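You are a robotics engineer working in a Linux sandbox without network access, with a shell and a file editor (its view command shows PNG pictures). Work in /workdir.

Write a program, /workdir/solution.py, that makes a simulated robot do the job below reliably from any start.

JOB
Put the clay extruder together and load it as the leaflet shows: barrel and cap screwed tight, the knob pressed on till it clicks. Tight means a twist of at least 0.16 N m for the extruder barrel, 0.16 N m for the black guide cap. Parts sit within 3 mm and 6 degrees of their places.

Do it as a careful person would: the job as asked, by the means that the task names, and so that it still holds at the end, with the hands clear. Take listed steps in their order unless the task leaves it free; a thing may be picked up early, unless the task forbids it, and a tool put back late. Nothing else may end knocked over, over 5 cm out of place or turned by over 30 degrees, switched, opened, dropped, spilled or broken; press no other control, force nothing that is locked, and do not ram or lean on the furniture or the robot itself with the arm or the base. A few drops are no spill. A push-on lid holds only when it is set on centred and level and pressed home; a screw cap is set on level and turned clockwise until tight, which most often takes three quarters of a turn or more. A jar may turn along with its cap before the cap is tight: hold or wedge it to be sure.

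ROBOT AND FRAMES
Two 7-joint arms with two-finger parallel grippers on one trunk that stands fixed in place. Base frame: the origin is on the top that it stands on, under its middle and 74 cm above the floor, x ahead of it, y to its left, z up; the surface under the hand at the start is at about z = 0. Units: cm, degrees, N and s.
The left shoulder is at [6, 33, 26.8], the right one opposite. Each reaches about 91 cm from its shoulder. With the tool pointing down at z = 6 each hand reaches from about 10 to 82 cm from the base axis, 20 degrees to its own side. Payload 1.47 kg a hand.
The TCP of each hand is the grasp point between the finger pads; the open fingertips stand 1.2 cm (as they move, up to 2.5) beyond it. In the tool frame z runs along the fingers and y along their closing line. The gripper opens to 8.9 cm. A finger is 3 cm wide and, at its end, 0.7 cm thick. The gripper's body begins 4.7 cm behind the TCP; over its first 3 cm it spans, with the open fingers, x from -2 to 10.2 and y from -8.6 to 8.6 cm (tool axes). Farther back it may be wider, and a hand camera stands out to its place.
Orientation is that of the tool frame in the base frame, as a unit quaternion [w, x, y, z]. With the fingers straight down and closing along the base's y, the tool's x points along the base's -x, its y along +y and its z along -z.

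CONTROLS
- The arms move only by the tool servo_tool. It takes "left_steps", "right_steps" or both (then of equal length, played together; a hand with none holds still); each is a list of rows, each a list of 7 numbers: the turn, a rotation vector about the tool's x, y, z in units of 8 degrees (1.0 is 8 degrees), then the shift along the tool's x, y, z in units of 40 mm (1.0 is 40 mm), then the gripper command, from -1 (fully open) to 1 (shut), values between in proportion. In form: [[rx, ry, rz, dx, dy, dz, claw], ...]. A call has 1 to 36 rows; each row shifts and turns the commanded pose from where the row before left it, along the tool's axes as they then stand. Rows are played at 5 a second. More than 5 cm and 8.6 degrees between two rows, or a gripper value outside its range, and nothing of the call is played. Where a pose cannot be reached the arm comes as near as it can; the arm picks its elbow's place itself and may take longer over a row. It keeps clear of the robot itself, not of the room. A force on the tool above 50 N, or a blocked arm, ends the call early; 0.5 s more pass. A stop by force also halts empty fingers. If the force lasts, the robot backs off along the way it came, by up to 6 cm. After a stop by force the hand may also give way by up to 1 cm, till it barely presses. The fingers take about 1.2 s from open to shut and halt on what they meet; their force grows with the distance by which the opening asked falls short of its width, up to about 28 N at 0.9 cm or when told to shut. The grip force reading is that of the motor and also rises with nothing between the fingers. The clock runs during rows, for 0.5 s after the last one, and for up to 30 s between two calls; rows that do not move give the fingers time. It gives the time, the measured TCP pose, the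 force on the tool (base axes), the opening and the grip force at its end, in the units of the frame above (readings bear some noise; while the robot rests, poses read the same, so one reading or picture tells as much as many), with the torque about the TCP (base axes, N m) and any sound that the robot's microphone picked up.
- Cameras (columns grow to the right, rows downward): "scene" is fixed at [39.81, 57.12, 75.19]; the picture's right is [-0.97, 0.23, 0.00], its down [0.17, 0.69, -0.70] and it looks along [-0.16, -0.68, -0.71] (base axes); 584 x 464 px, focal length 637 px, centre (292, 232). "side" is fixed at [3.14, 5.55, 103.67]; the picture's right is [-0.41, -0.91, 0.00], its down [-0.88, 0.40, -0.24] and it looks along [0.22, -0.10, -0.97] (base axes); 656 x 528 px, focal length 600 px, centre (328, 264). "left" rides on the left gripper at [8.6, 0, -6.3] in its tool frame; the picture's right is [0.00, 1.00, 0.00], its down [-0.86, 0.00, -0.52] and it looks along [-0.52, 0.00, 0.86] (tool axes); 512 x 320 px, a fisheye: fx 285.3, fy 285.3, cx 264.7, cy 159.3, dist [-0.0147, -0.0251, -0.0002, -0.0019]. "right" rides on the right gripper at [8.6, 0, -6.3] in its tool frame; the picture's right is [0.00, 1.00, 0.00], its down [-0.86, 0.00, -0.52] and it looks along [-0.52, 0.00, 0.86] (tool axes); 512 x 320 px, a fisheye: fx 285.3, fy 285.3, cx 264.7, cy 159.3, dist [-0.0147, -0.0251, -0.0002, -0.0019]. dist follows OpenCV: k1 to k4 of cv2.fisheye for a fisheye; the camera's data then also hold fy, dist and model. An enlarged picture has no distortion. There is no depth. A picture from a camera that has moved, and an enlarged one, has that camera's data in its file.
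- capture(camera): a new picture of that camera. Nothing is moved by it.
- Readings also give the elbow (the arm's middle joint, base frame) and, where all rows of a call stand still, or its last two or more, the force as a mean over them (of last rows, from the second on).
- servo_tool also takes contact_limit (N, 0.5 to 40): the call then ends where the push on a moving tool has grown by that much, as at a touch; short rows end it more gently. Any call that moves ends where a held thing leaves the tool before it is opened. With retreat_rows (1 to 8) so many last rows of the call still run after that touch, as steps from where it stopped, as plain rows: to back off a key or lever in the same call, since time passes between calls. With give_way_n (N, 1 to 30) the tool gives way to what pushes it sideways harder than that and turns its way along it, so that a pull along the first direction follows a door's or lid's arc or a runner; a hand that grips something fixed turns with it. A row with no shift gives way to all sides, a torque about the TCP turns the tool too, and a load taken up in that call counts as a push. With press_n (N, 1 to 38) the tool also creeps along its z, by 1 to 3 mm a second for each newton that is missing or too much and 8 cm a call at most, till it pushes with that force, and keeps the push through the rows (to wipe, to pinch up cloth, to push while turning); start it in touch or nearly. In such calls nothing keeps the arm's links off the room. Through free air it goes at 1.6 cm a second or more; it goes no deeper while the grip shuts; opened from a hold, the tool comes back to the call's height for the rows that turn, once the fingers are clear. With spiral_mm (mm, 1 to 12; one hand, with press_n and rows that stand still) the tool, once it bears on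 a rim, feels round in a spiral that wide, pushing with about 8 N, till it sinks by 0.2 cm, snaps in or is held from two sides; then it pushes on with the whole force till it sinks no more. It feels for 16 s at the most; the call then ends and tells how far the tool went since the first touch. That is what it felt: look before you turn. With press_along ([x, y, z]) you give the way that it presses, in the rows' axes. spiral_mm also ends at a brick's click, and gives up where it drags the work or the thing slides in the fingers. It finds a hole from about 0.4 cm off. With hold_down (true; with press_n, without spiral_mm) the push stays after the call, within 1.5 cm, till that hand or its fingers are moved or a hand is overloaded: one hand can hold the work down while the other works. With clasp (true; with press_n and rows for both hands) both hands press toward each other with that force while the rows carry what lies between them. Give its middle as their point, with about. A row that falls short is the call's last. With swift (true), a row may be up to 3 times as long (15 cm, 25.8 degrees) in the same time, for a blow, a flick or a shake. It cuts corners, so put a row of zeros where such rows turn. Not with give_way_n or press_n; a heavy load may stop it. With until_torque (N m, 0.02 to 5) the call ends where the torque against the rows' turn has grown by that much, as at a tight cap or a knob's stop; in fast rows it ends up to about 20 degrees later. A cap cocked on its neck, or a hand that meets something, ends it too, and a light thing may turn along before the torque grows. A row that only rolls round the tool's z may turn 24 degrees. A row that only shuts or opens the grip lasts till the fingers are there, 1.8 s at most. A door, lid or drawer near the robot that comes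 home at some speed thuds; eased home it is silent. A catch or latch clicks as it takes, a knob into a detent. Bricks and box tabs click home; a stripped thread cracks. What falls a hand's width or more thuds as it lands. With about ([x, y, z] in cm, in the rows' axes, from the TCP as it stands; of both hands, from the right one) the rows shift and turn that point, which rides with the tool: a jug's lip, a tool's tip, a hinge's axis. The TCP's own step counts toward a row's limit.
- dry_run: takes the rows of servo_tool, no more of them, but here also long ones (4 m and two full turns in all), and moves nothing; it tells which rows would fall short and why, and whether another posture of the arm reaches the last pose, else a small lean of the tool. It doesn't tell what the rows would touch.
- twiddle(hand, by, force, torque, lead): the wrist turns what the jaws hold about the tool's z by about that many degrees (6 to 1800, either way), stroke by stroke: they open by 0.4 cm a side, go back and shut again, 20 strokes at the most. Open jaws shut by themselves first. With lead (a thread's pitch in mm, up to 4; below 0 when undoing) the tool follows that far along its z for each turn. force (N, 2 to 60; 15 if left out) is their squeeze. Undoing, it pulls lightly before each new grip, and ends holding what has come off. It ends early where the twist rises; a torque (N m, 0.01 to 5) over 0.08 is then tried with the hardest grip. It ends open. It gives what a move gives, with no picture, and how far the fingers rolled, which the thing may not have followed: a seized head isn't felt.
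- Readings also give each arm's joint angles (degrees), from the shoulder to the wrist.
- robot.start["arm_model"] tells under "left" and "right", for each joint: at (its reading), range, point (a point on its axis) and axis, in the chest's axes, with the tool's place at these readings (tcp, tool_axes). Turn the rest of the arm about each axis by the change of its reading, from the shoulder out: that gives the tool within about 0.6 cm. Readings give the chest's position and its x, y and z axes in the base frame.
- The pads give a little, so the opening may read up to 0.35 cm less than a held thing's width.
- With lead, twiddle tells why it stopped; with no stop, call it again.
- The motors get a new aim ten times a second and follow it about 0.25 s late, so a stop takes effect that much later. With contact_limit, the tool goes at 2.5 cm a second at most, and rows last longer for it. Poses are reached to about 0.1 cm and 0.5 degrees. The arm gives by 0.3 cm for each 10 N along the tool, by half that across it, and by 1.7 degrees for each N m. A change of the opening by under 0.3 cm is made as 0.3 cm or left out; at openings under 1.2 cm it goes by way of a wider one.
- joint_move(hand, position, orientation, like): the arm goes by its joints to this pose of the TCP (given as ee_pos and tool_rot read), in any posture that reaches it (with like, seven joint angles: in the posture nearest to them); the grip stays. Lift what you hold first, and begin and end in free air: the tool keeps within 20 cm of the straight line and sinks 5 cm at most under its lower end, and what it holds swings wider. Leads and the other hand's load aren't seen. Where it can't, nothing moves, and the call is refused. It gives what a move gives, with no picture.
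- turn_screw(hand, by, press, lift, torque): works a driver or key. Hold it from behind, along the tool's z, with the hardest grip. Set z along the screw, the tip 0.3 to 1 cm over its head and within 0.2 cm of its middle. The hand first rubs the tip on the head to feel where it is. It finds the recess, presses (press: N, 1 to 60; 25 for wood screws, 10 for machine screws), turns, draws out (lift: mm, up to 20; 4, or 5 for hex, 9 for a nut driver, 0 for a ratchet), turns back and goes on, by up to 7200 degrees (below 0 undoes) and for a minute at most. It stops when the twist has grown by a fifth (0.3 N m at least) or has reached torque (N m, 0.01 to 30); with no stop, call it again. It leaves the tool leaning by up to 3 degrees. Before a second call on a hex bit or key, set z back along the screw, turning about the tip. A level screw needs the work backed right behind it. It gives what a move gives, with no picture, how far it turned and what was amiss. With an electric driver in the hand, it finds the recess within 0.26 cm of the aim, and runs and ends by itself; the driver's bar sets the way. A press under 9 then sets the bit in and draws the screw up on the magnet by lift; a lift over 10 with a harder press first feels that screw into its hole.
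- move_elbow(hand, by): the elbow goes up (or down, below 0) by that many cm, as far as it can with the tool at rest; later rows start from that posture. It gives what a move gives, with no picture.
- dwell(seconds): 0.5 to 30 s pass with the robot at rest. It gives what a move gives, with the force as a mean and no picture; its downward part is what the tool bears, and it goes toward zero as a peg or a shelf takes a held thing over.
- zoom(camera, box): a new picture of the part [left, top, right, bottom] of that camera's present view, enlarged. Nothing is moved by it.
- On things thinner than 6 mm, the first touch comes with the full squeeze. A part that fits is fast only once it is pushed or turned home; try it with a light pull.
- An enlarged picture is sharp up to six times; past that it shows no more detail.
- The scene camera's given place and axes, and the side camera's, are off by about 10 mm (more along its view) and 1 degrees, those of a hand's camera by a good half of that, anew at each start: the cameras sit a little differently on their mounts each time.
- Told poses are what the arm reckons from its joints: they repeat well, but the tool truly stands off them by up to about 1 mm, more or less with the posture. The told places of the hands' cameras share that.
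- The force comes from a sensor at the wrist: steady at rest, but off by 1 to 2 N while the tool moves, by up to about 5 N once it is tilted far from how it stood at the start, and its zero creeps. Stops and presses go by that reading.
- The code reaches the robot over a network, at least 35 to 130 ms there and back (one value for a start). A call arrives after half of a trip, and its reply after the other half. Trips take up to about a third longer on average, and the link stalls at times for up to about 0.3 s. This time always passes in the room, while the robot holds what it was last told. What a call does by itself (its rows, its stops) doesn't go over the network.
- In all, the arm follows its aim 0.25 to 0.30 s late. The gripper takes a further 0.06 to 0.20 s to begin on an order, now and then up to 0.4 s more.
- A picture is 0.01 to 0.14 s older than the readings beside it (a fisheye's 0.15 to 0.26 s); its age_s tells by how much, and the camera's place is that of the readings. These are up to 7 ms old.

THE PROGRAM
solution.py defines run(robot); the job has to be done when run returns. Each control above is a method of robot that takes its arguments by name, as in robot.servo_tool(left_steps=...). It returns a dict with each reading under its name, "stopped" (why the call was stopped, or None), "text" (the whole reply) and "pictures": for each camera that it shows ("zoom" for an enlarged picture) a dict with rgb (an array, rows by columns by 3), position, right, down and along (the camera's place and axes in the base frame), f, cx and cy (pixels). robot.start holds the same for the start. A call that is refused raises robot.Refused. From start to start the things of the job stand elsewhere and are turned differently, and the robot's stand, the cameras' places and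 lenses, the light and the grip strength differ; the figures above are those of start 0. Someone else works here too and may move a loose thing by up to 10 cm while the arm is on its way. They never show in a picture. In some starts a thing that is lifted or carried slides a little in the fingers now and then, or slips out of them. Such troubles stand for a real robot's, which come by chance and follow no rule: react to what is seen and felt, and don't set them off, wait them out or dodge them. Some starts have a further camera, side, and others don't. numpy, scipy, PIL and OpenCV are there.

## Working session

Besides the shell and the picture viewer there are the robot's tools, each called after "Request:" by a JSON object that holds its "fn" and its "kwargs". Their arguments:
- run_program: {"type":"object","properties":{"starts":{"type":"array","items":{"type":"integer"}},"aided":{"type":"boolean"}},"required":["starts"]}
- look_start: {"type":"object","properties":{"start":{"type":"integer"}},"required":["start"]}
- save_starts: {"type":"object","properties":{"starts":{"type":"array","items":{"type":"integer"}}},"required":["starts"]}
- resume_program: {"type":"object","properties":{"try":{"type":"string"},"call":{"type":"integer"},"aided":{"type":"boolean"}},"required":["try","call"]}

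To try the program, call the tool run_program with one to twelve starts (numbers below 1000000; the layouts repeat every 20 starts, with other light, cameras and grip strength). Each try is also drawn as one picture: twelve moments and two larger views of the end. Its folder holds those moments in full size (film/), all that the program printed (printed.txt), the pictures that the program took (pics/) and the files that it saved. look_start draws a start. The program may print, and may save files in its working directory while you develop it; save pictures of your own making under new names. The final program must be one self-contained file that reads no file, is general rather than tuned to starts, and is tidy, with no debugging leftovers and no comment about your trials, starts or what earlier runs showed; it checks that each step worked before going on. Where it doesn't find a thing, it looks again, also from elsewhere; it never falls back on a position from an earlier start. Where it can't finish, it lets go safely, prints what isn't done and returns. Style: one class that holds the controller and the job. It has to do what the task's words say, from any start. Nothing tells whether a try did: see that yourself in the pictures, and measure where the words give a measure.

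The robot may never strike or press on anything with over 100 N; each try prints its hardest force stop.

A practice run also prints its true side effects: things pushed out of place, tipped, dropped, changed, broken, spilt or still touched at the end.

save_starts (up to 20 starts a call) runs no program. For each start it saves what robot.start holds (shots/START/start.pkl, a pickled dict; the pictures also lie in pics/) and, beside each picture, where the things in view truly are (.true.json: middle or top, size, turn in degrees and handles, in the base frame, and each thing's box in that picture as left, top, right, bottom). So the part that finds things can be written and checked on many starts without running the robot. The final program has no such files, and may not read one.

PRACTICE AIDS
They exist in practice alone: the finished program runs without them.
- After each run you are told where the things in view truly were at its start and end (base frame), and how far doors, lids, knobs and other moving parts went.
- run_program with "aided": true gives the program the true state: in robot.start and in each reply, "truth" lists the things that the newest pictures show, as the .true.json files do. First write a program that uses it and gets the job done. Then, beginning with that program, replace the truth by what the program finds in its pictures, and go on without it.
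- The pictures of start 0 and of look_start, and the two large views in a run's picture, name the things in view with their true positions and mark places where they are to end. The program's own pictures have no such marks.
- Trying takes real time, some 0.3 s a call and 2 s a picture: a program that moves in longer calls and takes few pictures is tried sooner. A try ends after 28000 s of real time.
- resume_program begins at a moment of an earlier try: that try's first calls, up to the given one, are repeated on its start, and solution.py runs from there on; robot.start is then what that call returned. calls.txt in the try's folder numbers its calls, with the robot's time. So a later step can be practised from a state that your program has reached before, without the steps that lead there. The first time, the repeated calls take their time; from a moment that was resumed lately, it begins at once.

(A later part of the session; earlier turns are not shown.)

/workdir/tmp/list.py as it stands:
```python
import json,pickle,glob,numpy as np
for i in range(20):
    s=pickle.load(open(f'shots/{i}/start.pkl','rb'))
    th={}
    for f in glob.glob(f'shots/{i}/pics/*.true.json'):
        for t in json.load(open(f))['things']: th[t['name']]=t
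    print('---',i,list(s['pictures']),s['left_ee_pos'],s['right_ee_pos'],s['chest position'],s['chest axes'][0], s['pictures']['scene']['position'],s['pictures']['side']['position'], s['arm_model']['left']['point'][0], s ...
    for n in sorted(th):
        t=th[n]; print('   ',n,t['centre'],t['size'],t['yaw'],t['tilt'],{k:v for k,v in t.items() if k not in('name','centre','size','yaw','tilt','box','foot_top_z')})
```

```bash
cd /workdir && cat dev/fit.py && cat tmp/stand.py && python3 tmp/list.py
```

```text
import numpy as np, cv2, pickle
from scipy.spatial import ConvexHull
from scipy.spatial.transform import Rotation as Rot
from scipy.ndimage import map_coordinates
np.set_printoptions(precision=3,suppress=True,linewidth=200)
def rv(v): return Rot.from_rotvec(np.radians(v)).as_matrix()
def lathe(prof,n=72,c=(0,0)):
    a=np.arange(n)*2*np.pi/n
    return np.vstack([np.c_[c[0]+r*np.cos(a),c[1]+r*np.sin(a),np.full(n,z)] for r,z in prof])
def box(x,y,z,bev=0.):
    o=[]
    for sx in (0,1):
        for sy in (0,1):
            for sz in (0,1):
                p=np.array([x[sx],y[sy],z[sz]],float); s=np.array([1-2*sx,1-2*sy,1-2*sz])
                for d in ([1,1,0],[1,0,1],[0,1,1]): o.append(p+s*bev*np.array(d))
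    return np.array(o)
class View:
    def __init__(s,pic):
        s.pic=pic; s.rgb=pic['rgb']; s.p=np.array(pic['position'],float); s.R=Rot.from_matrix(np.array([pic['right'],pic['down'],pic['along']]).T).as_matrix()
        s.img=cv2.GaussianBlur(s.rgb.astype(np.float32),(0,0),0.8)
    def cam(s,m): return s.p+s.R@m[:3], s.R@rv(m[3:])
    def proj(s,P,m):
        p,R=s.cam(m); c=(P-p)@R; pic=s.pic
        if pic.get('model')=='fisheye':
            r=np.hypot(c[...,0],c[...,1]); th=np.arctan2(r,c[...,2]); k=pic['dist']
            td=th*(1+k[0]*th**2+k[1]*th**4+k[2]*th**6+k[3]*th**8); xy=c[...,:2]*(td/np.maximum(r,1e-9))[...,None]
        else: xy=c[...,:2]/c[...,2:]
        return xy*[pic['f'],pic.get('fy',pic['f'])]+[pic['cx']-OFF,pic['cy']-OFF]
OFF=0.5
def hidden(P,eye,eq):
    a=P@eq[:,:3].T+eq[:,3]+0.02; b=(eye-P)@eq[:,:3].T
    with np.errstate(divide='ignore',invalid='ignore'): t=-a/b
    lo=np.where(b<0,t,0).max(1); hi=np.where(b>0,t,1).min(1)
    return np.maximum(lo,0)<np.minimum(hi,1)
def samples(v,m,pieces,step=5,solid=None):
    eye,_=v.cam(m); out=[]; off=0; H,W=v.rgb.shape[:2]
    eqs=[ConvexHull(V).equations if np.ptp(V[:,2])>1e-6 and np.linalg.svd(V-V.mean(0))[1][2]>1e-4 else None for V in pieces]
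    for k,V in enumerate(pieces):
        u=v.proj(V,m); h=ConvexHull(u).vertices; i,j=h,np.roll(h,-1); L=np.linalg.norm(u[j]-u[i],axis=1); c=np.r_[0,np.cumsum(L)]
        t=np.arange(step/2,c[-1],step); e=np.searchsorted(c,t)-1; lam=(t-c[e])/L[e]; i,j=i[e],j[e]
        P=V[i]+lam[:,None]*(V[j]-V[i]); d=(u[j]-u[i])/L[e,None]; n=np.c_[d[:,1],-d[:,0]]; q=v.proj(P,m)
        ok=(q[:,0]>4)&(q[:,1]>4)&(q[:,0]<W-5)&(q[:,1]<H-5)
        for kk,eq in enumerate(eqs):
            if kk!=k and eq is not None: ok&=~hidden(P,eye,eq)
        out.append(np.c_[i+off,j+off,lam,n,q,np.full(len(i),k)][ok]); off+=len(V)
    return np.vstack(out)
def search(v,S,L):
    t=np.arange(-L-1,L+1.01,0.5); xy=S[:,None,5:7]+t[None,:,None]*S[:,None,3:5]; tan=np.c_[-S[:,4],S[:,3]]
    pr=sum(cv2.remap(v.img,(xy[...,0]+k*tan[:,:1]).astype(np.float32),(xy[...,1]+k*tan[:,1:]).astype(np.float32),cv2.INTER_LINEAR,borderMode=cv2.BORDER_REPLICATE) for k in(-1.5,0,1.5))/3
    g=np.linalg.norm(pr[:,2:]-pr[:,:-2],axis=2); t=t[1:-1]
    sc=g*np.exp(-0.5*(t/L)**2); k=sc[:,1:-1].argmax(1)+1; r=np.arange(len(S))
    a,b,c=g[r,k-1],g[r,k],g[r,k+1]; pk=(b>=a)&(b>=c); d=t[k]+0.25*(a-c)/np.minimum(a-2*b+c,-1e-6)*pk
    return d,np.minimum(b/8,1)*pk*(b>2.5)
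def fit(model,x,views,sig,Ls,mount=None,x0=None):
    x=np.array(x,float); x0=x.copy() if x0 is None else x0; sig=np.array(sig,float); free=np.where(sig>0)[0]
    for L in Ls:
        obs=[]
        for vi,v in enumerate(views):
            pieces,m=model(x,vi); S=samples(v,m,pieces); d,w=search(v,S,L); obs.append((S,S[:,5:7]+d[:,None]*S[:,3:5],w))
        def res(x):
            o=[]
            for vi,(v,(S,q,w)) in enumerate(zip(views,obs)):
                pieces,m=model(x,vi); V=np.vstack(pieces); i,j=S[:,0].astype(int),S[:,1].astype(int)
                o.append(((v.proj(V[i]+S[:,2:3]*(V[j]-V[i]),m)-q)*S[:,3:5]).sum(1))
            return np.concatenate(o)
        w0=np.concatenate([o[2] for o in obs]); r=res(x); J=np.array([(res(x+np.eye(len(x))[k]*1e-3)-r)/1e-3 for k in free]).T
        dx=np.zeros(len(free))
        for it in range(8):
            e=r+J@dx; w=w0/(1+(e/max(0.7,L/4))**2)**2*0.1
            dx=-np.linalg.solve(J.T@(J*w[:,None])+np.diag(1/sig[free]**2),J.T@(w*r)+(x-x0)[free]/sig[free]**2)
        x[free]+=dx; e=r+J@dx
    return x,dict(e=e,w=w0,obs=obs,cov=np.linalg.inv(J.T@(J*w[:,None])+np.diag(1/sig[free]**2)))
def draw(v,S,q,w,sc=2):
    im=cv2.resize(v.rgb[...,::-1],None,fx=sc,fy=sc,interpolation=cv2.INTER_CUBIC)
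    for s,qq,ww in zip(S,q,w):
        e=np.linalg.norm(qq-s[5:7])
        cv2.circle(im,tuple(int(c) for c in ((s[5:7]+0.5)*sc-0.5)*16),16,(0,255,0) if e<1 and ww>0 else (0,0,255),-1,cv2.LINE_AA,4)
    return im
import sys; sys.path.insert(0,'dev')
from fit import *
log=pickle.load(open('runs/005_start15/log.pkl','rb'))
Z=[View(l['pic']) for l in log if l['tag']=='stand' and 'model' not in l['pic']]
print([round(v.pic['f']) for v in Z], Z[0].pic['cx'])
import collections
par=collections.OrderedDict(x=(32.6,3),y=(10,3),z=(0,0),yaw=(0,3),x0=(-8.4,1),x1=(6,1),w=(5,1),h=(0.8,.3),tw=(7.2,1),tx=(1.2,.5),th=(0.5,.3),by=(6.15,.5),br=(.45,.3),bh=(.7,.3),
 px0=(3.4,1),px1=(5.8,1),pw=(1.6,.5),R=(3.2,.5),rz0=(4.6,1),rz1=(5.6,1),cr=(2.15,.5),cz=(6.4,1),hr=(1.3,.4),hz=(5.8,1),ry=(2.85,.5),rx0=(-5.9,1),rx1=(3.3,1),rh=(1.1,.3),rw=(.15,.1))
names=list(par)
def model(x,vi):
    p=dict(zip(names,x[6:])); g=type('o',(),p)
    P=[box((g.x0,g.x1),(-g.w,g.w),(0,g.h),.06),box((-g.tx,g.tx),(-g.tw,g.tw),(0,g.th),.04),
       lathe([(g.br,g.th),(g.br,g.bh)],36,(0,g.by)),lathe([(g.br,g.th),(g.br,g.bh)],36,(0,-g.by)),
       box((g.px0,g.px1),(-g.pw,g.pw),(g.h,g.rz1)),box((2.5,g.px1),(-g.pw,g.pw),(g.rz0,g.rz1)),lathe([(g.R,g.rz0),(g.R,g.rz1)]),lathe([(g.cr,g.rz1),(g.cr,g.cz-.05),(g.cr-.05,g.cz)]),
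       box((g.rx0,g.rx1),(g.ry-g.rw,g.ry+g.rw),(g.h,g.rh)),box((g.rx0,g.rx1),(-g.ry-g.rw,-g.ry+g.rw),(g.h,g.rh))]
    R=rv([0,0,g.yaw]); return [V@R.T+[g.x,g.y,g.z] for V in P],x[:6]
x=np.r_[np.zeros(6),[v[0] for v in par.values()]]; sig=np.r_[[.5]*3,[.6]*3,[v[1] for v in par.values()]]
if __name__=='__main__':
    s1=sig.copy(); s1[10:]=0
    x,i=fit(model,x,Z[::2],s1,[25,20,15,10])
    x,i=fit(model,x,Z[::2],sig,[12,10,8,6,5,4,3])
    x,i=fit(model,x,Z,sig,[6,4,3,3,2,2])
    print(x[:6],dict(zip(names,np.round(x[6:],3).tolist()))); print(np.median(np.abs(i['e'])))
    ims=[draw(Z[k],*i['obs'][k],sc=1) for k in (0,1,8,9,12,13,16,17,14,15,18,19)]
    cv2.imwrite('tmp/g.png',np.vstack([np.hstack(ims[r:r+4]) for r in (0,4,8)])); np.save('tmp/x15.npy',x)
--- 0 ['scene', 'right', 'left', 'side'] [50.49, 1.08, 26.41] [45.7, -46.35, 30.58] [-0.0, -0.0, 26.79] [1.0, 0.0004, 0.0] [39.81 57.12 75.19] [  3.14   5.55 103.67] [6.0, 33.0, 0.0] [6.0, -33.0, 0.0]
    black guide cap [38.1, -28.6, 0.8] [5.6, 5.6, 1.6] 108.0 0 {}
    brown clay plug [44.9, -19.8, 1.2] [3.2, 3.2, 2.4] -171.0 0 {}
    catch dish [37.3, 8.9, 0.9] [5.0, 11.0, 1.8] -112.0 0 {}
    clay extruder leaflet [61.1, -0.9, 13.3] [42.0, 19.3, 26.5] -84.0 0 {}
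    extruder barrel [6.5, 20.8, 2.5] [5.4, 5.4, 8.0] -11.0 95 {}
    green die [26.5, 11.0, 0.7] [3.6, 3.6, 1.4] -90.0 0 {}
    orange palm knob [22.8, -42.7, 1.1] [3.8, 3.8, 2.2] 57.0 0 {}
    plunger [38.3, -15.2, 3.4] [3.3, 3.3, 6.8] 167.0 0 {}
    red die [13.4, -1.9, 0.7] [3.6, 3.6, 1.4] 41.0 0 {}
    stoneware crock [67.0, -53.0, 5.0] [9.6, 9.6, 10.0] -90.0 0 {}
    white clay plug [20.6, 2.8, 1.2] [3.2, 3.2, 2.4] -40.0 0 {}
    yellow die [27.5, 25.0, 0.7] [3.6, 3.6, 1.4] -90.0 0 {}
--- 1 ['scene', 'right', 'left', 'side'] [37.88, 9.81, 33.52] [33.39, -20.51, 37.18] [-0.02, -0.02, 26.8] [1.0, 0.0004, 0.0] [52.01 89.71 92.66] [13.41 78.82 46.66] [6.0, 33.0, 0.0] [6.0, -33.0, 0.0]
    black guide cap [41.3, -31.8, 0.8] [5.6, 5.6, 1.6] 56.0 0 {}
    brown clay plug [15.6, 4.3, 1.2] [3.2, 3.2, 2.4] -47.0 0 {}
    catch dish [44.2, 23.4, 0.9] [5.0, 11.0, 1.8] -174.0 0 {}
    clay extruder leaflet [63.2, -13.5, 13.3] [42.0, 19.3, 26.5] -94.0 0 {}
    extruder barrel [43.2, 2.9, 2.5] [5.4, 5.4, 8.0] -91.0 95 {}
    green die [26.5, 6.0, 0.7] [3.6, 3.6, 1.4] -90.0 0 {}
    orange palm knob [42.0, -16.8, 1.1] [3.8, 3.8, 2.2] -157.0 0 {}
    plunger [26.7, -19.3, 3.4] [3.3, 3.3, 6.8] 105.0 0 {}
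    red die [27.3, 0.3, 0.7] [3.6, 3.6, 1.4] 161.0 0 {}
    white clay plug [23.2, -29.0, 1.2] [3.2, 3.2, 2.4] -95.0 0 {}
    yellow die [27.5, 20.0, 0.7] [3.6, 3.6, 1.4] -90.0 0 {}
--- 2 ['scene', 'right', 'left', 'side'] [46.29, -2.0, 31.53] [39.47, -44.02, 27.21] [0.0, 0.01, 26.78] [1.0, 0.0, 0.0] [ 38.03  85.07 107.87] [ -6.9   -3.21 103.96] [6.0, 33.0, 0.0] [6.0, -33.0, 0.0]
    black guide cap [34.8, -21.5, 0.8] [5.6, 5.6, 1.6] -156.0 0 {}
    brown clay plug [32.4, -38.7, 1.2] [3.2, 3.2, 2.4] 87.0 0 {}
    catch dish [44.5, 31.7, 0.9] [5.0, 11.0, 1.8] -19.0 0 {}
    clay extruder leaflet [59.2, -1.1, 13.3] [42.0, 19.3, 26.5] -90.0 0 {}
    extruder barrel [42.4, 16.8, 2.5] [5.4, 5.4, 8.0] 5.0 95 {}
    green die [26.5, 6.0, 0.7] [3.6, 3.6, 1.4] -90.0 0 {}
    orange palm knob [17.0, -14.5, 1.1] [3.8, 3.8, 2.2] 102.0 0 {}
    plunger [26.9, -41.7, 3.4] [3.3, 3.3, 6.8] 102.0 0 {}
    red die [33.3, 5.3, 0.7] [3.6, 3.6, 1.4] -33.0 0 {}
    stoneware crock [67.0, -58.0, 5.0] [9.6, 9.6, 10.0] -90.0 0 {}
    white clay plug [43.1, -9.2, 1.2] [3.2, 3.2, 2.4] -100.0 0 {}
    yellow die [27.5, 20.0, 0.7] [3.6, 3.6, 1.4] -90.0 0 {}
--- 3 ['scene', 'right', 'left', 'side'] [49.63, 41.06, 29.09] [38.48, -7.31, 29.11] [-0.02, 0.01, 26.79] [1.0, 0.0004, 0.0] [-13.24 -30.16  89.24] [-18.1   29.67 133.66] [6.0, 33.0, 0.0] [6.0, -33.0, 0.0]
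    black guide cap [12.6, 6.9, 0.8] [5.6, 5.6, 1.6] -111.0 0 {}
    brown clay plug [44.4, 12.9, 1.2] [3.2, 3.2, 2.4] -22.0 0 {}
    catch dish [14.2, 20.1, 0.9] [5.0, 11.0, 1.8] 22.0 0 {}
    clay extruder leaflet [63.6, 7.0, 13.3] [42.0, 19.3, 26.5] -89.0 0 {}
    extruder barrel [41.0, 31.2, 2.5] [5.4, 5.4, 8.0] 0.0 95 {}
    green die [26.5, 21.0, 0.7] [3.6, 3.6, 1.4] -90.0 0 {}
    orange palm knob [42.1, -18.9, 1.1] [3.8, 3.8, 2.2] -132.0 0 {}
    plunger [17.3, -10.9, 3.4] [3.3, 3.3, 6.8] 125.0 0 {}
    red die [40.3, -4.5, 0.7] [3.6, 3.6, 1.4] 89.0 0 {}
    white clay plug [21.6, -2.2, 1.2] [3.2, 3.2, 2.4] 90.0 0 {}
    yellow die [27.5, 35.0, 0.7] [3.6, 3.6, 1.4] -90.0 0 {}
--- 4 ['scene', 'right', 'left', 'side'] [40.72, 22.05, 30.9] [44.24, -13.65, 26.71] [0.01, 0.01, 26.78] [1.0, 0.0004, 0.0] [15.65 66.08 73.36] [-20.27 107.88  49.47] [6.0, 33.0, 0.0] [6.0, -33.0, 0.0]
    black guide cap [22.9, -23.6, 0.8] [5.6, 5.6, 1.6] 52.0 0 {}
    brown clay plug [44.2, 2.0, 1.2] [3.2, 3.2, 2.4] -145.0 0 {}
    catch dish [48.3, 29.0, 0.9] [5.0, 11.0, 1.8] 101.0 0 {}
    clay extruder leaflet [58.1, -6.7, 13.3] [42.0, 19.3, 26.5] -90.0 0 {}
    extruder barrel [34.8, 16.4, 2.5] [5.4, 5.4, 8.0] -118.0 95 {}
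    green die [26.5, 16.0, 0.7] [3.6, 3.6, 1.4] -90.0 0 {}
    orange palm knob [44.4, -17.8, 1.1] [3.8, 3.8, 2.2] 94.0 0 {}
    plunger [43.3, -5.4, 3.4] [3.3, 3.3, 6.8] 16.0 0 {}
    red die [16.1, 10.4, 0.7] [3.6, 3.6, 1.4] -37.0 0 {}
    white clay plug [43.4, -24.3, 1.2] [3.2, 3.2, 2.4] -82.0 0 {}
    yellow die [27.5, 30.0, 0.7] [3.6, 3.6, 1.4] -90.0 0 {}
--- 5 ['scene', 'right', 'left', 'side'] [39.99, 23.23, 31.77] [38.23, -8.56, 29.14] [-0.01, 0.01, 26.81] [1.0, 0.0004, 0.0] [41.02 80.58 69.95] [ -1.51  18.86 106.7 ] [6.0, 33.0, 0.0] [6.0, -33.0, 0.0]
    black guide cap [30.2, -5.9, 0.8] [5.6, 5.6, 1.6] 67.0 0 {}
    brown clay plug [15.6, -26.4, 1.2] [3.2, 3.2, 2.4] -179.0 0 {}
    catch dish [36.2, 27.9, 0.9] [5.0, 11.0, 1.8] 153.0 0 {}
    clay extruder leaflet [57.6, 13.6, 13.3] [42.0, 19.3, 26.5] -88.0 0 {}
    extruder barrel [36.1, 41.8, 2.5] [5.4, 5.4, 8.0] 92.0 95 {}
    green die [26.5, 21.0, 0.7] [3.6, 3.6, 1.4] -90.0 0 {}
    orange palm knob [40.6, -2.7, 1.1] [3.8, 3.8, 2.2] -44.0 0 {}
    plunger [33.3, 18.4, 3.4] [3.3, 3.3, 6.8] 88.0 0 {}
    red die [21.0, 11.0, 0.7] [3.6, 3.6, 1.4] 100.0 0 {}
    white clay plug [31.2, -21.2, 1.2] [3.2, 3.2, 2.4] -171.0 0 {}
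    yellow die [27.5, 35.0, 0.7] [3.6, 3.6, 1.4] -90.0 0 {}
--- 6 ['scene', 'right', 'left', 'side'] [38.19, 26.17, 31.19] [37.98, -9.59, 37.34] [-0.0, -0.0, 26.81] [1.0, 0.0, 0.0] [-20.09  31.34  91.94] [25.81 92.25 33.3 ] [6.0, 33.0, 0.0] [6.0, -33.0, 0.0]
    black guide cap [31.4, -23.9, 0.8] [5.6, 5.6, 1.6] -149.0 0 {}
    brown clay plug [17.4, 9.1, 1.2] [3.2, 3.2, 2.4] 79.0 0 {}
    catch dish [42.0, 32.0, 0.9] [5.0, 11.0, 1.8] 39.0 0 {}
    clay extruder leaflet [61.8, -8.5, 13.3] [42.0, 19.3, 26.5] -78.0 0 {}
    extruder barrel [18.8, 22.0, 2.5] [5.4, 5.4, 8.0] -7.0 95 {}
    green die [26.5, 16.0, 0.7] [3.6, 3.6, 1.4] -90.0 0 {}
    orange palm knob [17.7, -20.9, 1.1] [3.8, 3.8, 2.2] -60.0 0 {}
    plunger [42.9, 5.3, 3.4] [3.3, 3.3, 6.8] 100.0 0 {}
    red die [21.3, -7.8, 0.7] [3.6, 3.6, 1.4] -44.0 0 {}
    white clay plug [39.8, -18.0, 1.2] [3.2, 3.2, 2.4] 106.0 0 {}
    yellow die [27.5, 30.0, 0.7] [3.6, 3.6, 1.4] -90.0 0 {}
--- 7 ['scene', 'right', 'left', 'side'] [46.22, -2.48, 26.64] [37.81, -51.25, 28.56] [-0.01, 0.02, 26.81] [1.0, 0.0, 0.0] [ 12.36 -98.58  65.39] [-26.61  47.52  44.06] [6.0, 33.0, 0.0] [6.0, -33.0, 0.0]
    black guide cap [34.4, -48.8, 0.8] [5.6, 5.6, 1.6] -43.0 0 {}
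    brown clay plug [42.5, -28.1, 1.2] [3.2, 3.2, 2.4] -96.0 0 {}
    catch dish [26.4, 17.7, 0.9] [5.0, 11.0, 1.8] 144.0 0 {}
    clay extruder leaflet [55.0, 0.0, 13.3] [42.0, 19.3, 26.5] -59.0 0 {}
    extruder barrel [24.6, -2.8, 2.5] [5.4, 5.4, 8.0] 2.0 95 {}
    green die [18.0, -8.8, 0.7] [3.6, 3.6, 1.4] -45.0 0 {}
    orange palm knob [22.2, -41.4, 1.1] [3.8, 3.8, 2.2] 27.0 0 {}
    plunger [47.7, -32.7, 3.4] [3.3, 3.3, 6.8] -169.0 0 {}
    red die [11.2, -5.3, 0.7] [3.6, 3.6, 1.4] 12.0 0 {}
    white clay plug [46.9, -42.7, 1.2] [3.2, 3.2, 2.4] -115.0 0 {}
--- 8 ['scene', 'right', 'left', 'side'] [40.81, 21.83, 32.84] [42.44, -18.58, 31.25] [0.0, -0.0, 26.8] [1.0, 0.0004, 0.0] [26.97 74.09 69.12] [ -7.29  15.07 101.07] [6.0, 33.0, 0.0] [6.0, -33.0, 0.0]
    black guide cap [42.5, 7.7, 0.8] [5.6, 5.6, 1.6] 113.0 0 {}
    brown clay plug [17.6, -4.3, 1.2] [3.2, 3.2, 2.4] 111.0 0 {}
    catch dish [46.0, 30.5, 0.9] [5.0, 11.0, 1.8] -71.0 0 {}
    clay extruder leaflet [60.3, -11.6, 13.3] [42.0, 19.3, 26.5] -84.0 0 {}
    extruder barrel [39.9, -7.9, 2.5] [5.4, 5.4, 8.0] -30.0 95 {}
    green die [26.5, 16.0, 0.7] [3.6, 3.6, 1.4] -90.0 0 {}
    orange palm knob [28.7, -11.4, 1.1] [3.8, 3.8, 2.2] 28.0 0 {}
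    plunger [18.9, -26.6, 3.4] [3.3, 3.3, 6.8] -132.0 0 {}
    red die [17.0, 7.4, 0.7] [3.6, 3.6, 1.4] -114.0 0 {}
    white clay plug [36.3, -29.1, 1.2] [3.2, 3.2, 2.4] 13.0 0 {}
    yellow die [27.5, 30.0, 0.7] [3.6, 3.6, 1.4] -90.0 0 {}
--- 9 ['scene', 'right', 'left', 'side'] [31.92, 3.44, 37.34] [38.83, -30.48, 30.08] [0.02, 0.0, 26.8] [1.0, 0.0004, 0.0] [60.87 44.55 79.88] [-11.24  -6.86 101.82] [6.0, 33.0, 0.0] [6.0, -33.0, 0.0]
    black guide cap [32.0, -32.1, 0.8] [5.6, 5.6, 1.6] 46.0 0 {}
    brown clay plug [11.3, 2.2, 1.2] [3.2, 3.2, 2.4] 177.0 0 {}
    catch dish [22.7, 31.9, 0.9] [5.0, 11.0, 1.8] 56.0 0 {}
    clay extruder leaflet [56.7, -9.3, 13.3] [42.0, 19.3, 26.5] -85.0 0 {}
    extruder barrel [36.3, 9.2, 2.5] [5.4, 5.4, 8.0] 13.0 95 {}
    green die [21.5, 6.0, 0.7] [3.6, 3.6, 1.4] -90.0 0 {}
    orange palm knob [6.0, -15.8, 1.1] [3.8, 3.8, 2.2] -138.0 0 {}
    plunger [35.3, -21.2, 3.4] [3.3, 3.3, 6.8] -58.0 0 {}
    red die [36.9, -2.7, 0.7] [3.6, 3.6, 1.4] -39.0 0 {}
    stoneware crock [62.0, -58.0, 5.0] [9.6, 9.6, 10.0] -90.0 0 {}
    white clay plug [20.0, -36.9, 1.2] [3.2, 3.2, 2.4] -168.0 0 {}
    yellow die [22.5, 20.0, 0.7] [3.6, 3.6, 1.4] -90.0 0 {}
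--- 10 ['scene', 'right', 'left', 'side'] [37.02, 12.76, 37.36] [39.93, -23.38, 27.65] [-0.01, 0.0, 26.79] [1.0, 0.0004, 0.0] [58.92 95.6  79.49] [-63.97 188.59  57.96] [6.0, 33.0, 0.0] [6.0, -33.0, 0.0]
    black guide cap [11.7, -4.2, 0.8] [5.6, 5.6, 1.6] -112.0 0 {}
    brown clay plug [41.0, -12.8, 1.2] [3.2, 3.2, 2.4] -79.0 0 {}
    catch dish [41.3, 14.2, 0.9] [5.0, 11.0, 1.8] 154.0 0 {}
    clay extruder leaflet [60.4, 5.1, 13.3] [42.0, 19.3, 26.5] -83.0 0 {}
    extruder barrel [33.0, 33.2, 2.5] [5.4, 5.4, 8.0] -27.0 95 {}
    green die [26.5, 11.0, 0.7] [3.6, 3.6, 1.4] -90.0 0 {}
    orange palm knob [17.6, -29.3, 1.1] [3.8, 3.8, 2.2] -75.0 0 {}
    plunger [39.2, -20.8, 3.4] [3.3, 3.3, 6.8] 155.0 0 {}
    red die [43.4, -1.2, 0.7] [3.6, 3.6, 1.4] -28.0 0 {}
    white clay plug [25.3, -22.9, 1.2] [3.2, 3.2, 2.4] 80.0 0 {}
    yellow die [27.5, 25.0, 0.7] [3.6, 3.6, 1.4] -90.0 0 {}
--- 11 ['scene', 'right', 'left', 'side'] [33.9, 19.57, 35.02] [45.31, -9.55, 26.5] [0.0, -0.02, 26.82] [1.0, 0.0004, 0.0] [56.5  59.46 80.84] [ -3.84 116.12  62.92] [6.0, 33.0, 0.0] [6.0, -33.0, 0.0]
    black guide cap [23.2, -11.6, 0.8] [5.6, 5.6, 1.6] 30.0 0 {}
    brown clay plug [49.9, 1.7, 1.2] [3.2, 3.2, 2.4] 107.0 0 {}
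    catch dish [41.2, 38.4, 0.9] [5.0, 11.0, 1.8] 35.0 0 {}
    clay extruder leaflet [63.3, 0.8, 13.3] [42.0, 19.3, 26.5] -90.0 0 {}
    extruder barrel [43.3, 18.6, 2.5] [5.4, 5.4, 8.0] 3.0 95 {}
    green die [26.5, 21.0, 0.7] [3.6, 3.6, 1.4] -90.0 0 {}
    orange palm knob [31.5, -29.8, 1.1] [3.8, 3.8, 2.2] -78.0 0 {}
    plunger [23.0, -3.2, 3.4] [3.3, 3.3, 6.8] 16.0 0 {}
    red die [11.4, 25.3, 0.7] [3.6, 3.6, 1.4] 122.0 0 {}
    white clay plug [41.0, -14.5, 1.2] [3.2, 3.2, 2.4] -91.0 0 {}
    yellow die [27.5, 35.0, 0.7] [3.6, 3.6, 1.4] -90.0 0 {}
--- 12 ['scene', 'right', 'left', 'side'] [35.17, 17.21, 37.09] [42.03, -19.4, 27.8] [-0.0, 0.0, 26.79] [1.0, 0.0004, 0.0] [53.51 56.96 72.3 ] [-2.02 -7.35 99.87] [6.0, 33.0, 0.0] [6.0, -33.0, 0.0]
    black guide cap [25.5, -19.2, 0.8] [5.6, 5.6, 1.6] -135.0 0 {}
    brown clay plug [22.2, -26.5, 1.2] [3.2, 3.2, 2.4] 94.0 0 {}
    catch dish [41.0, 28.6, 0.9] [5.0, 11.0, 1.8] -66.0 0 {}
    clay extruder leaflet [58.4, -3.1, 13.3] [42.0, 19.3, 26.5] -99.0 0 {}
    extruder barrel [40.2, 2.2, 2.5] [5.4, 5.4, 8.0] 95.0 95 {}
    green die [21.5, 11.0, 0.7] [3.6, 3.6, 1.4] -90.0 0 {}
    orange palm knob [27.2, -35.0, 1.1] [3.8, 3.8, 2.2] -36.0 0 {}
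    plunger [31.1, 15.1, 3.4] [3.3, 3.3, 6.8] 84.0 0 {}
    red die [13.5, 11.4, 0.7] [3.6, 3.6, 1.4] -39.0 0 {}
    white clay plug [10.3, -0.5, 1.2] [3.2, 3.2, 2.4] 132.0 0 {}
    yellow die [22.5, 25.0, 0.7] [3.6, 3.6, 1.4] -90.0 0 {}
--- 13 ['scene', 'right', 'left', 'side'] [40.64, 40.42, 26.58] [46.0, -5.16, 26.8] [-0.0, 0.01, 26.8] [1.0, 0.0, 0.0] [ 38.86 -44.07  85.01] [-97.19 122.96  42.52] [6.0, 33.0, 0.0] [6.0, -33.0, 0.0]
    black guide cap [27.1, -13.2, 0.8] [5.6, 5.6, 1.6] -40.0 0 {}
    brown clay plug [14.4, -12.4, 1.2] [3.2, 3.2, 2.4] 81.0 0 {}
    catch dish [27.8, 40.8, 0.9] [5.0, 11.0, 1.8] 129.0 0 {}
    clay extruder leaflet [51.2, 2.6, 13.3] [42.0, 19.3, 26.5] -90.0 0 {}
    extruder barrel [31.4, 17.2, 2.5] [5.4, 5.4, 8.0] 102.0 95 {}
    green die [16.5, 21.0, 0.7] [3.6, 3.6, 1.4] -90.0 0 {}
    orange palm knob [18.4, -28.9, 1.1] [3.8, 3.8, 2.2] -67.0 0 {}
    plunger [6.8, 10.6, 3.4] [3.3, 3.3, 6.8] 171.0 0 {}
    red die [29.0, -2.0, 0.7] [3.6, 3.6, 1.4] 86.0 0 {}
    white clay plug [13.0, -21.2, 1.2] [3.2, 3.2, 2.4] -140.0 0 {}
    yellow die [17.5, 35.0, 0.7] [3.6, 3.6, 1.4] -90.0 0 {}
--- 14 ['scene', 'right', 'left', 'side'] [37.0, 12.73, 30.27] [40.55, -22.29, 31.43] [-0.01, 0.01, 26.81] [1.0, 0.0004, 0.0] [17.13 73.03 70.24] [ 27.56 158.84  57.02] [6.0, 33.0, 0.0] [6.0, -33.0, 0.0]
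    black guide cap [30.9, -33.9, 0.8] [5.6, 5.6, 1.6] 114.0 0 {}
    brown clay plug [23.2, 12.5, 1.2] [3.2, 3.2, 2.4] -89.0 0 {}
    catch dish [36.9, 30.7, 0.9] [5.0, 11.0, 1.8] -100.0 0 {}
    clay extruder leaflet [54.5, -6.5, 13.3] [42.0, 19.3, 26.5] -102.0 0 {}
    extruder barrel [20.2, -19.5, 2.5] [5.4, 5.4, 8.0] -60.0 95 {}
    green die [26.5, 6.0, 0.7] [3.6, 3.6, 1.4] -90.0 0 {}
    orange palm knob [44.4, -33.9, 1.1] [3.8, 3.8, 2.2] 55.0 0 {}
    plunger [17.1, -10.9, 3.4] [3.3, 3.3, 6.8] 79.0 0 {}
    red die [17.3, -3.1, 0.7] [3.6, 3.6, 1.4] -68.0 0 {}
    white clay plug [40.9, -41.9, 1.2] [3.2, 3.2, 2.4] 179.0 0 {}
    yellow die [27.5, 20.0, 0.7] [3.6, 3.6, 1.4] -90.0 0 {}
--- 15 ['scene', 'right', 'left', 'side'] [40.04, 35.35, 30.59] [45.94, -5.51, 35.85] [-0.0, -0.0, 26.78] [1.0, 0.0, 0.0] [-13.61 -23.91  83.75] [ -6.51 129.68  53.33] [6.0, 33.0, 0.0] [6.0, -33.0, 0.0]
    black guide cap [22.4, -0.7, 0.8] [5.6, 5.6, 1.6] -114.0 0 {}
    brown clay plug [38.4, -8.3, 1.2] [3.2, 3.2, 2.4] 73.0 0 {}
    catch dish [47.6, 44.4, 0.9] [5.0, 11.0, 1.8] -65.0 0 {}
    clay extruder leaflet [63.0, 11.8, 13.3] [42.0, 19.3, 26.5] -94.0 0 {}
    extruder barrel [15.9, 22.6, 2.5] [5.4, 5.4, 8.0] 41.0 95 {}
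    green die [26.5, 26.0, 0.7] [3.6, 3.6, 1.4] -90.0 0 {}
    orange palm knob [14.6, -3.8, 1.1] [3.8, 3.8, 2.2] -121.0 0 {}
    plunger [38.0, -1.8, 3.4] [3.3, 3.3, 6.8] 174.0 0 {}
    red die [43.5, 22.1, 0.7] [3.6, 3.6, 1.4] 168.0 0 {}
    white clay plug [47.2, -11.0, 1.2] [3.2, 3.2, 2.4] -122.0 0 {}
    yellow die [27.5, 40.0, 0.7] [3.6, 3.6, 1.4] -90.0 0 {}
--- 16 ['scene', 'right', 'left', 'side'] [41.84, 19.86, 30.1] [37.64, -11.12, 30.15] [-0.0, -0.0, 26.81] [1.0, 0.0004, 0.0] [ 63.24 170.78 154.61] [ 6.21 94.45 37.01] [6.0, 33.0, 0.0] [6.0, -33.0, 0.0]
    black guide cap [20.9, -32.0, 0.8] [5.6, 5.6, 1.6] -10.0 0 {}
    brown clay plug [39.9, 20.9, 1.2] [3.2, 3.2, 2.4] 81.0 0 {}
    catch dish [46.4, 40.5, 0.9] [5.0, 11.0, 1.8] 164.0 0 {}
    clay extruder leaflet [58.4, 3.4, 13.3] [42.0, 19.3, 26.5] -96.0 0 {}
    extruder barrel [34.5, 32.2, 2.5] [5.4, 5.4, 8.0] -94.0 95 {}
    green die [26.5, 21.0, 0.7] [3.6, 3.6, 1.4] -90.0 0 {}
    orange palm knob [21.5, -12.6, 1.1] [3.8, 3.8, 2.2] -131.0 0 {}
    plunger [44.4, -24.9, 3.4] [3.3, 3.3, 6.8] 102.0 0 {}
    red die [10.3, 24.4, 0.7] [3.6, 3.6, 1.4] -19.0 0 {}
    white clay plug [30.1, -11.0, 1.2] [3.2, 3.2, 2.4] -76.0 0 {}
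    yellow die [27.5, 35.0, 0.7] [3.6, 3.6, 1.4] -90.0 0 {}
--- 17 ['scene', 'right', 'left', 'side'] [37.52, 11.45, 30.52] [40.64, -22.07, 28.34] [-0.0, 0.01, 26.81] [1.0, 0.0004, 0.0] [-13.17 -38.22  93.57] [ 47.56 120.01  53.39] [6.0, 33.0, 0.0] [6.0, -33.0, 0.0]
    black guide cap [19.6, -32.8, 0.8] [5.6, 5.6, 1.6] 119.0 0 {}
    brown clay plug [38.0, -23.1, 1.2] [3.2, 3.2, 2.4] 36.0 0 {}
    catch dish [38.4, 32.4, 0.9] [5.0, 11.0, 1.8] -19.0 0 {}
    clay extruder leaflet [61.1, -19.1, 13.3] [42.0, 19.3, 26.5] -88.0 0 {}
    extruder barrel [18.9, -6.5, 2.5] [5.4, 5.4, 8.0] 141.0 95 {}
    green die [26.5, 6.0, 0.7] [3.6, 3.6, 1.4] -90.0 0 {}
    orange palm knob [45.7, -32.6, 1.1] [3.8, 3.8, 2.2] -2.0 0 {}
    plunger [41.0, 4.0, 3.4] [3.3, 3.3, 6.8] 95.0 0 {}
    red die [35.7, 17.2, 0.7] [3.6, 3.6, 1.4] -47.0 0 {}
    white clay plug [30.8, -22.2, 1.2] [3.2, 3.2, 2.4] 51.0 0 {}
    yellow die [27.5, 20.0, 0.7] [3.6, 3.6, 1.4] -90.0 0 {}
--- 18 ['scene', 'right', 'left', 'side'] [37.2, 12.41, 30.48] [42.24, -18.85, 31.09] [0.0, 0.0, 26.81] [1.0, 0.0004, 0.0] [-29.86 -38.64  70.25] [ 56.24 112.01  38.18] [6.0, 33.0, 0.0] [6.0, -33.0, 0.0]
    black guide cap [15.3, -11.0, 0.8] [5.6, 5.6, 1.6] 174.0 0 {}
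    brown clay plug [36.2, -7.2, 1.2] [3.2, 3.2, 2.4] -170.0 0 {}
    catch dish [28.2, 29.2, 0.9] [5.0, 11.0, 1.8] 171.0 0 {}
    clay extruder leaflet [51.7, -2.0, 13.3] [42.0, 19.3, 26.5] -95.0 0 {}
    extruder barrel [26.9, -6.1, 2.5] [5.4, 5.4, 8.0] 5.0 95 {}
    green die [16.5, 21.0, 0.7] [3.6, 3.6, 1.4] -90.0 0 {}
    orange palm knob [31.3, -15.1, 1.1] [3.8, 3.8, 2.2] 141.0 0 {}
    plunger [14.8, -23.6, 3.4] [3.3, 3.3, 6.8] -48.0 0 {}
    red die [10.1, 0.8, 0.7] [3.6, 3.6, 1.4] 24.0 0 {}
    stoneware crock [57.0, -43.0, 5.0] [9.6, 9.6, 10.0] -90.0 0 {}
    white clay plug [35.2, 4.5, 1.2] [3.2, 3.2, 2.4] 119.0 0 {}
    yellow die [17.5, 35.0, 0.7] [3.6, 3.6, 1.4] -90.0 0 {}
--- 19 ['scene', 'right', 'left', 'side'] [37.59, 10.95, 30.02] [39.55, -24.1, 30.49] [0.0, 0.0, 26.81] [1.0, 0.0004, 0.0] [41.35 55.66 62.24] [ -5.13 139.18  58.34] [6.0, 33.0, 0.0] [6.0, -33.0, 0.0]
    black guide cap [44.0, 0.5, 0.8] [5.6, 5.6, 1.6] -9.0 0 {}
    brown clay plug [44.3, -21.4, 1.2] [3.2, 3.2, 2.4] -106.0 0 {}
    catch dish [40.9, 13.7, 0.9] [5.0, 11.0, 1.8] -103.0 0 {}
    clay extruder leaflet [60.2, -10.5, 13.3] [42.0, 19.3, 26.5] -94.0 0 {}
    extruder barrel [9.9, -2.8, 2.5] [5.4, 5.4, 8.0] -105.0 95 {}
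    green die [26.5, 11.0, 0.7] [3.6, 3.6, 1.4] -90.0 0 {}
    orange palm knob [24.2, -39.6, 1.1] [3.8, 3.8, 2.2] 172.0 0 {}
    plunger [11.9, -12.5, 3.4] [3.3, 3.3, 6.8] -86.0 0 {}
    red die [29.8, -15.9, 0.7] [3.6, 3.6, 1.4] 87.0 0 {}
    white clay plug [35.7, -27.7, 1.2] [3.2, 3.2, 2.4] 67.0 0 {}
    yellow die [27.5, 25.0, 0.7] [3.6, 3.6, 1.4] -90.0 0 {}
```

```bash
cd /workdir && cat tmp/grid.py; ls runs/008_start15/pics runs/008_start7/pics; python3 tmp/grid.py tmp/g.png 4 runs/008_start15/pics/*_left.png runs/008_start15/pics/*_right.png runs/008_start7/pics/*_left.png runs/008_start7/pics/*_right.png; cat runs/008_start15/printed.txt | tail -20
```

```text
import cv2,numpy as np,sys
out=sys.argv[1]; cols=int(sys.argv[2]); fs=sys.argv[3:]
ims=[]
for f in fs:
    im=cv2.imread(f)
    cv2.putText(im,f.split('/')[-1][:-4],(3,14),0,0.5,(255,0,255),1)
    ims.append(im)
H=max(i.shape[0] for i in ims);W=max(i.shape[1] for i in ims)
ims=[cv2.copyMakeBorder(i,0,H-i.shape[0],0,W-i.shape[1],0) for i in ims]
while len(ims)%cols: ims.append(np.zeros_like(ims[0]))
g=np.vstack([np.hstack(ims[r:r+cols]) for r in range(0,len(ims),cols)])
if g.shape[1]>2000:
    s=2000/g.shape[1]; g=cv2.resize(g,None,fx=s,fy=s,interpolation=cv2.INTER_AREA)
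cv2.imwrite(out,g)
runs/008_start15/pics:
000_left.json
000_left.png
000_right.json
000_right.png
000_scene.json
000_scene.png
000_side.json
000_side.png
009_left.json
009_left.png
010_zoom.json
010_zoom.png
015_left.json
015_left.png
016_zoom.json
016_zoom.png
024_right.json
024_right.png
025_zoom.json
025_zoom.png
030_right.json
030_right.png
031_zoom.json
031_zoom.png

runs/008_start7/pics:
000_left.json
000_left.png
000_right.json
000_right.png
000_scene.json
000_scene.png
000_side.json
000_side.png
011_left.json
011_left.png
012_zoom.json
012_zoom.png
017_left.json
017_left.png
018_zoom.json
018_zoom.png
026_right.json
026_right.png
027_zoom.json
027_zoom.png
031_right.json
031_right.png
032_zoom.json
032_zoom.png
[-56.9 -37.6  39.5 128.5  23.   82.8 153.2] [  28.1    1.6    6.6   93.7   -0.2   84.7 -145.4]
[  25.7  -20.2   -0.3   60.7   -0.5   59.6 -145.2] [ 39.34 -17.43  90.36] 7.3
left (30, 24, 0) 24 1.8 [-74. -47.  49. 100.  23. 134. 152.] 0.05
left (30, -4, 0) 24 2.4 [  46.    9.   -0.   74.   19.  114. -128.] 0.05
right (30, -24, 0) 7 5.0 [-46. -65.  24. 121.  20. 129. 155.] 0.03
right (22, 4, 0) 24 2.3 [  54.   -2.   -0.   88.   21.  108. -122.] 0.05
40.0
```

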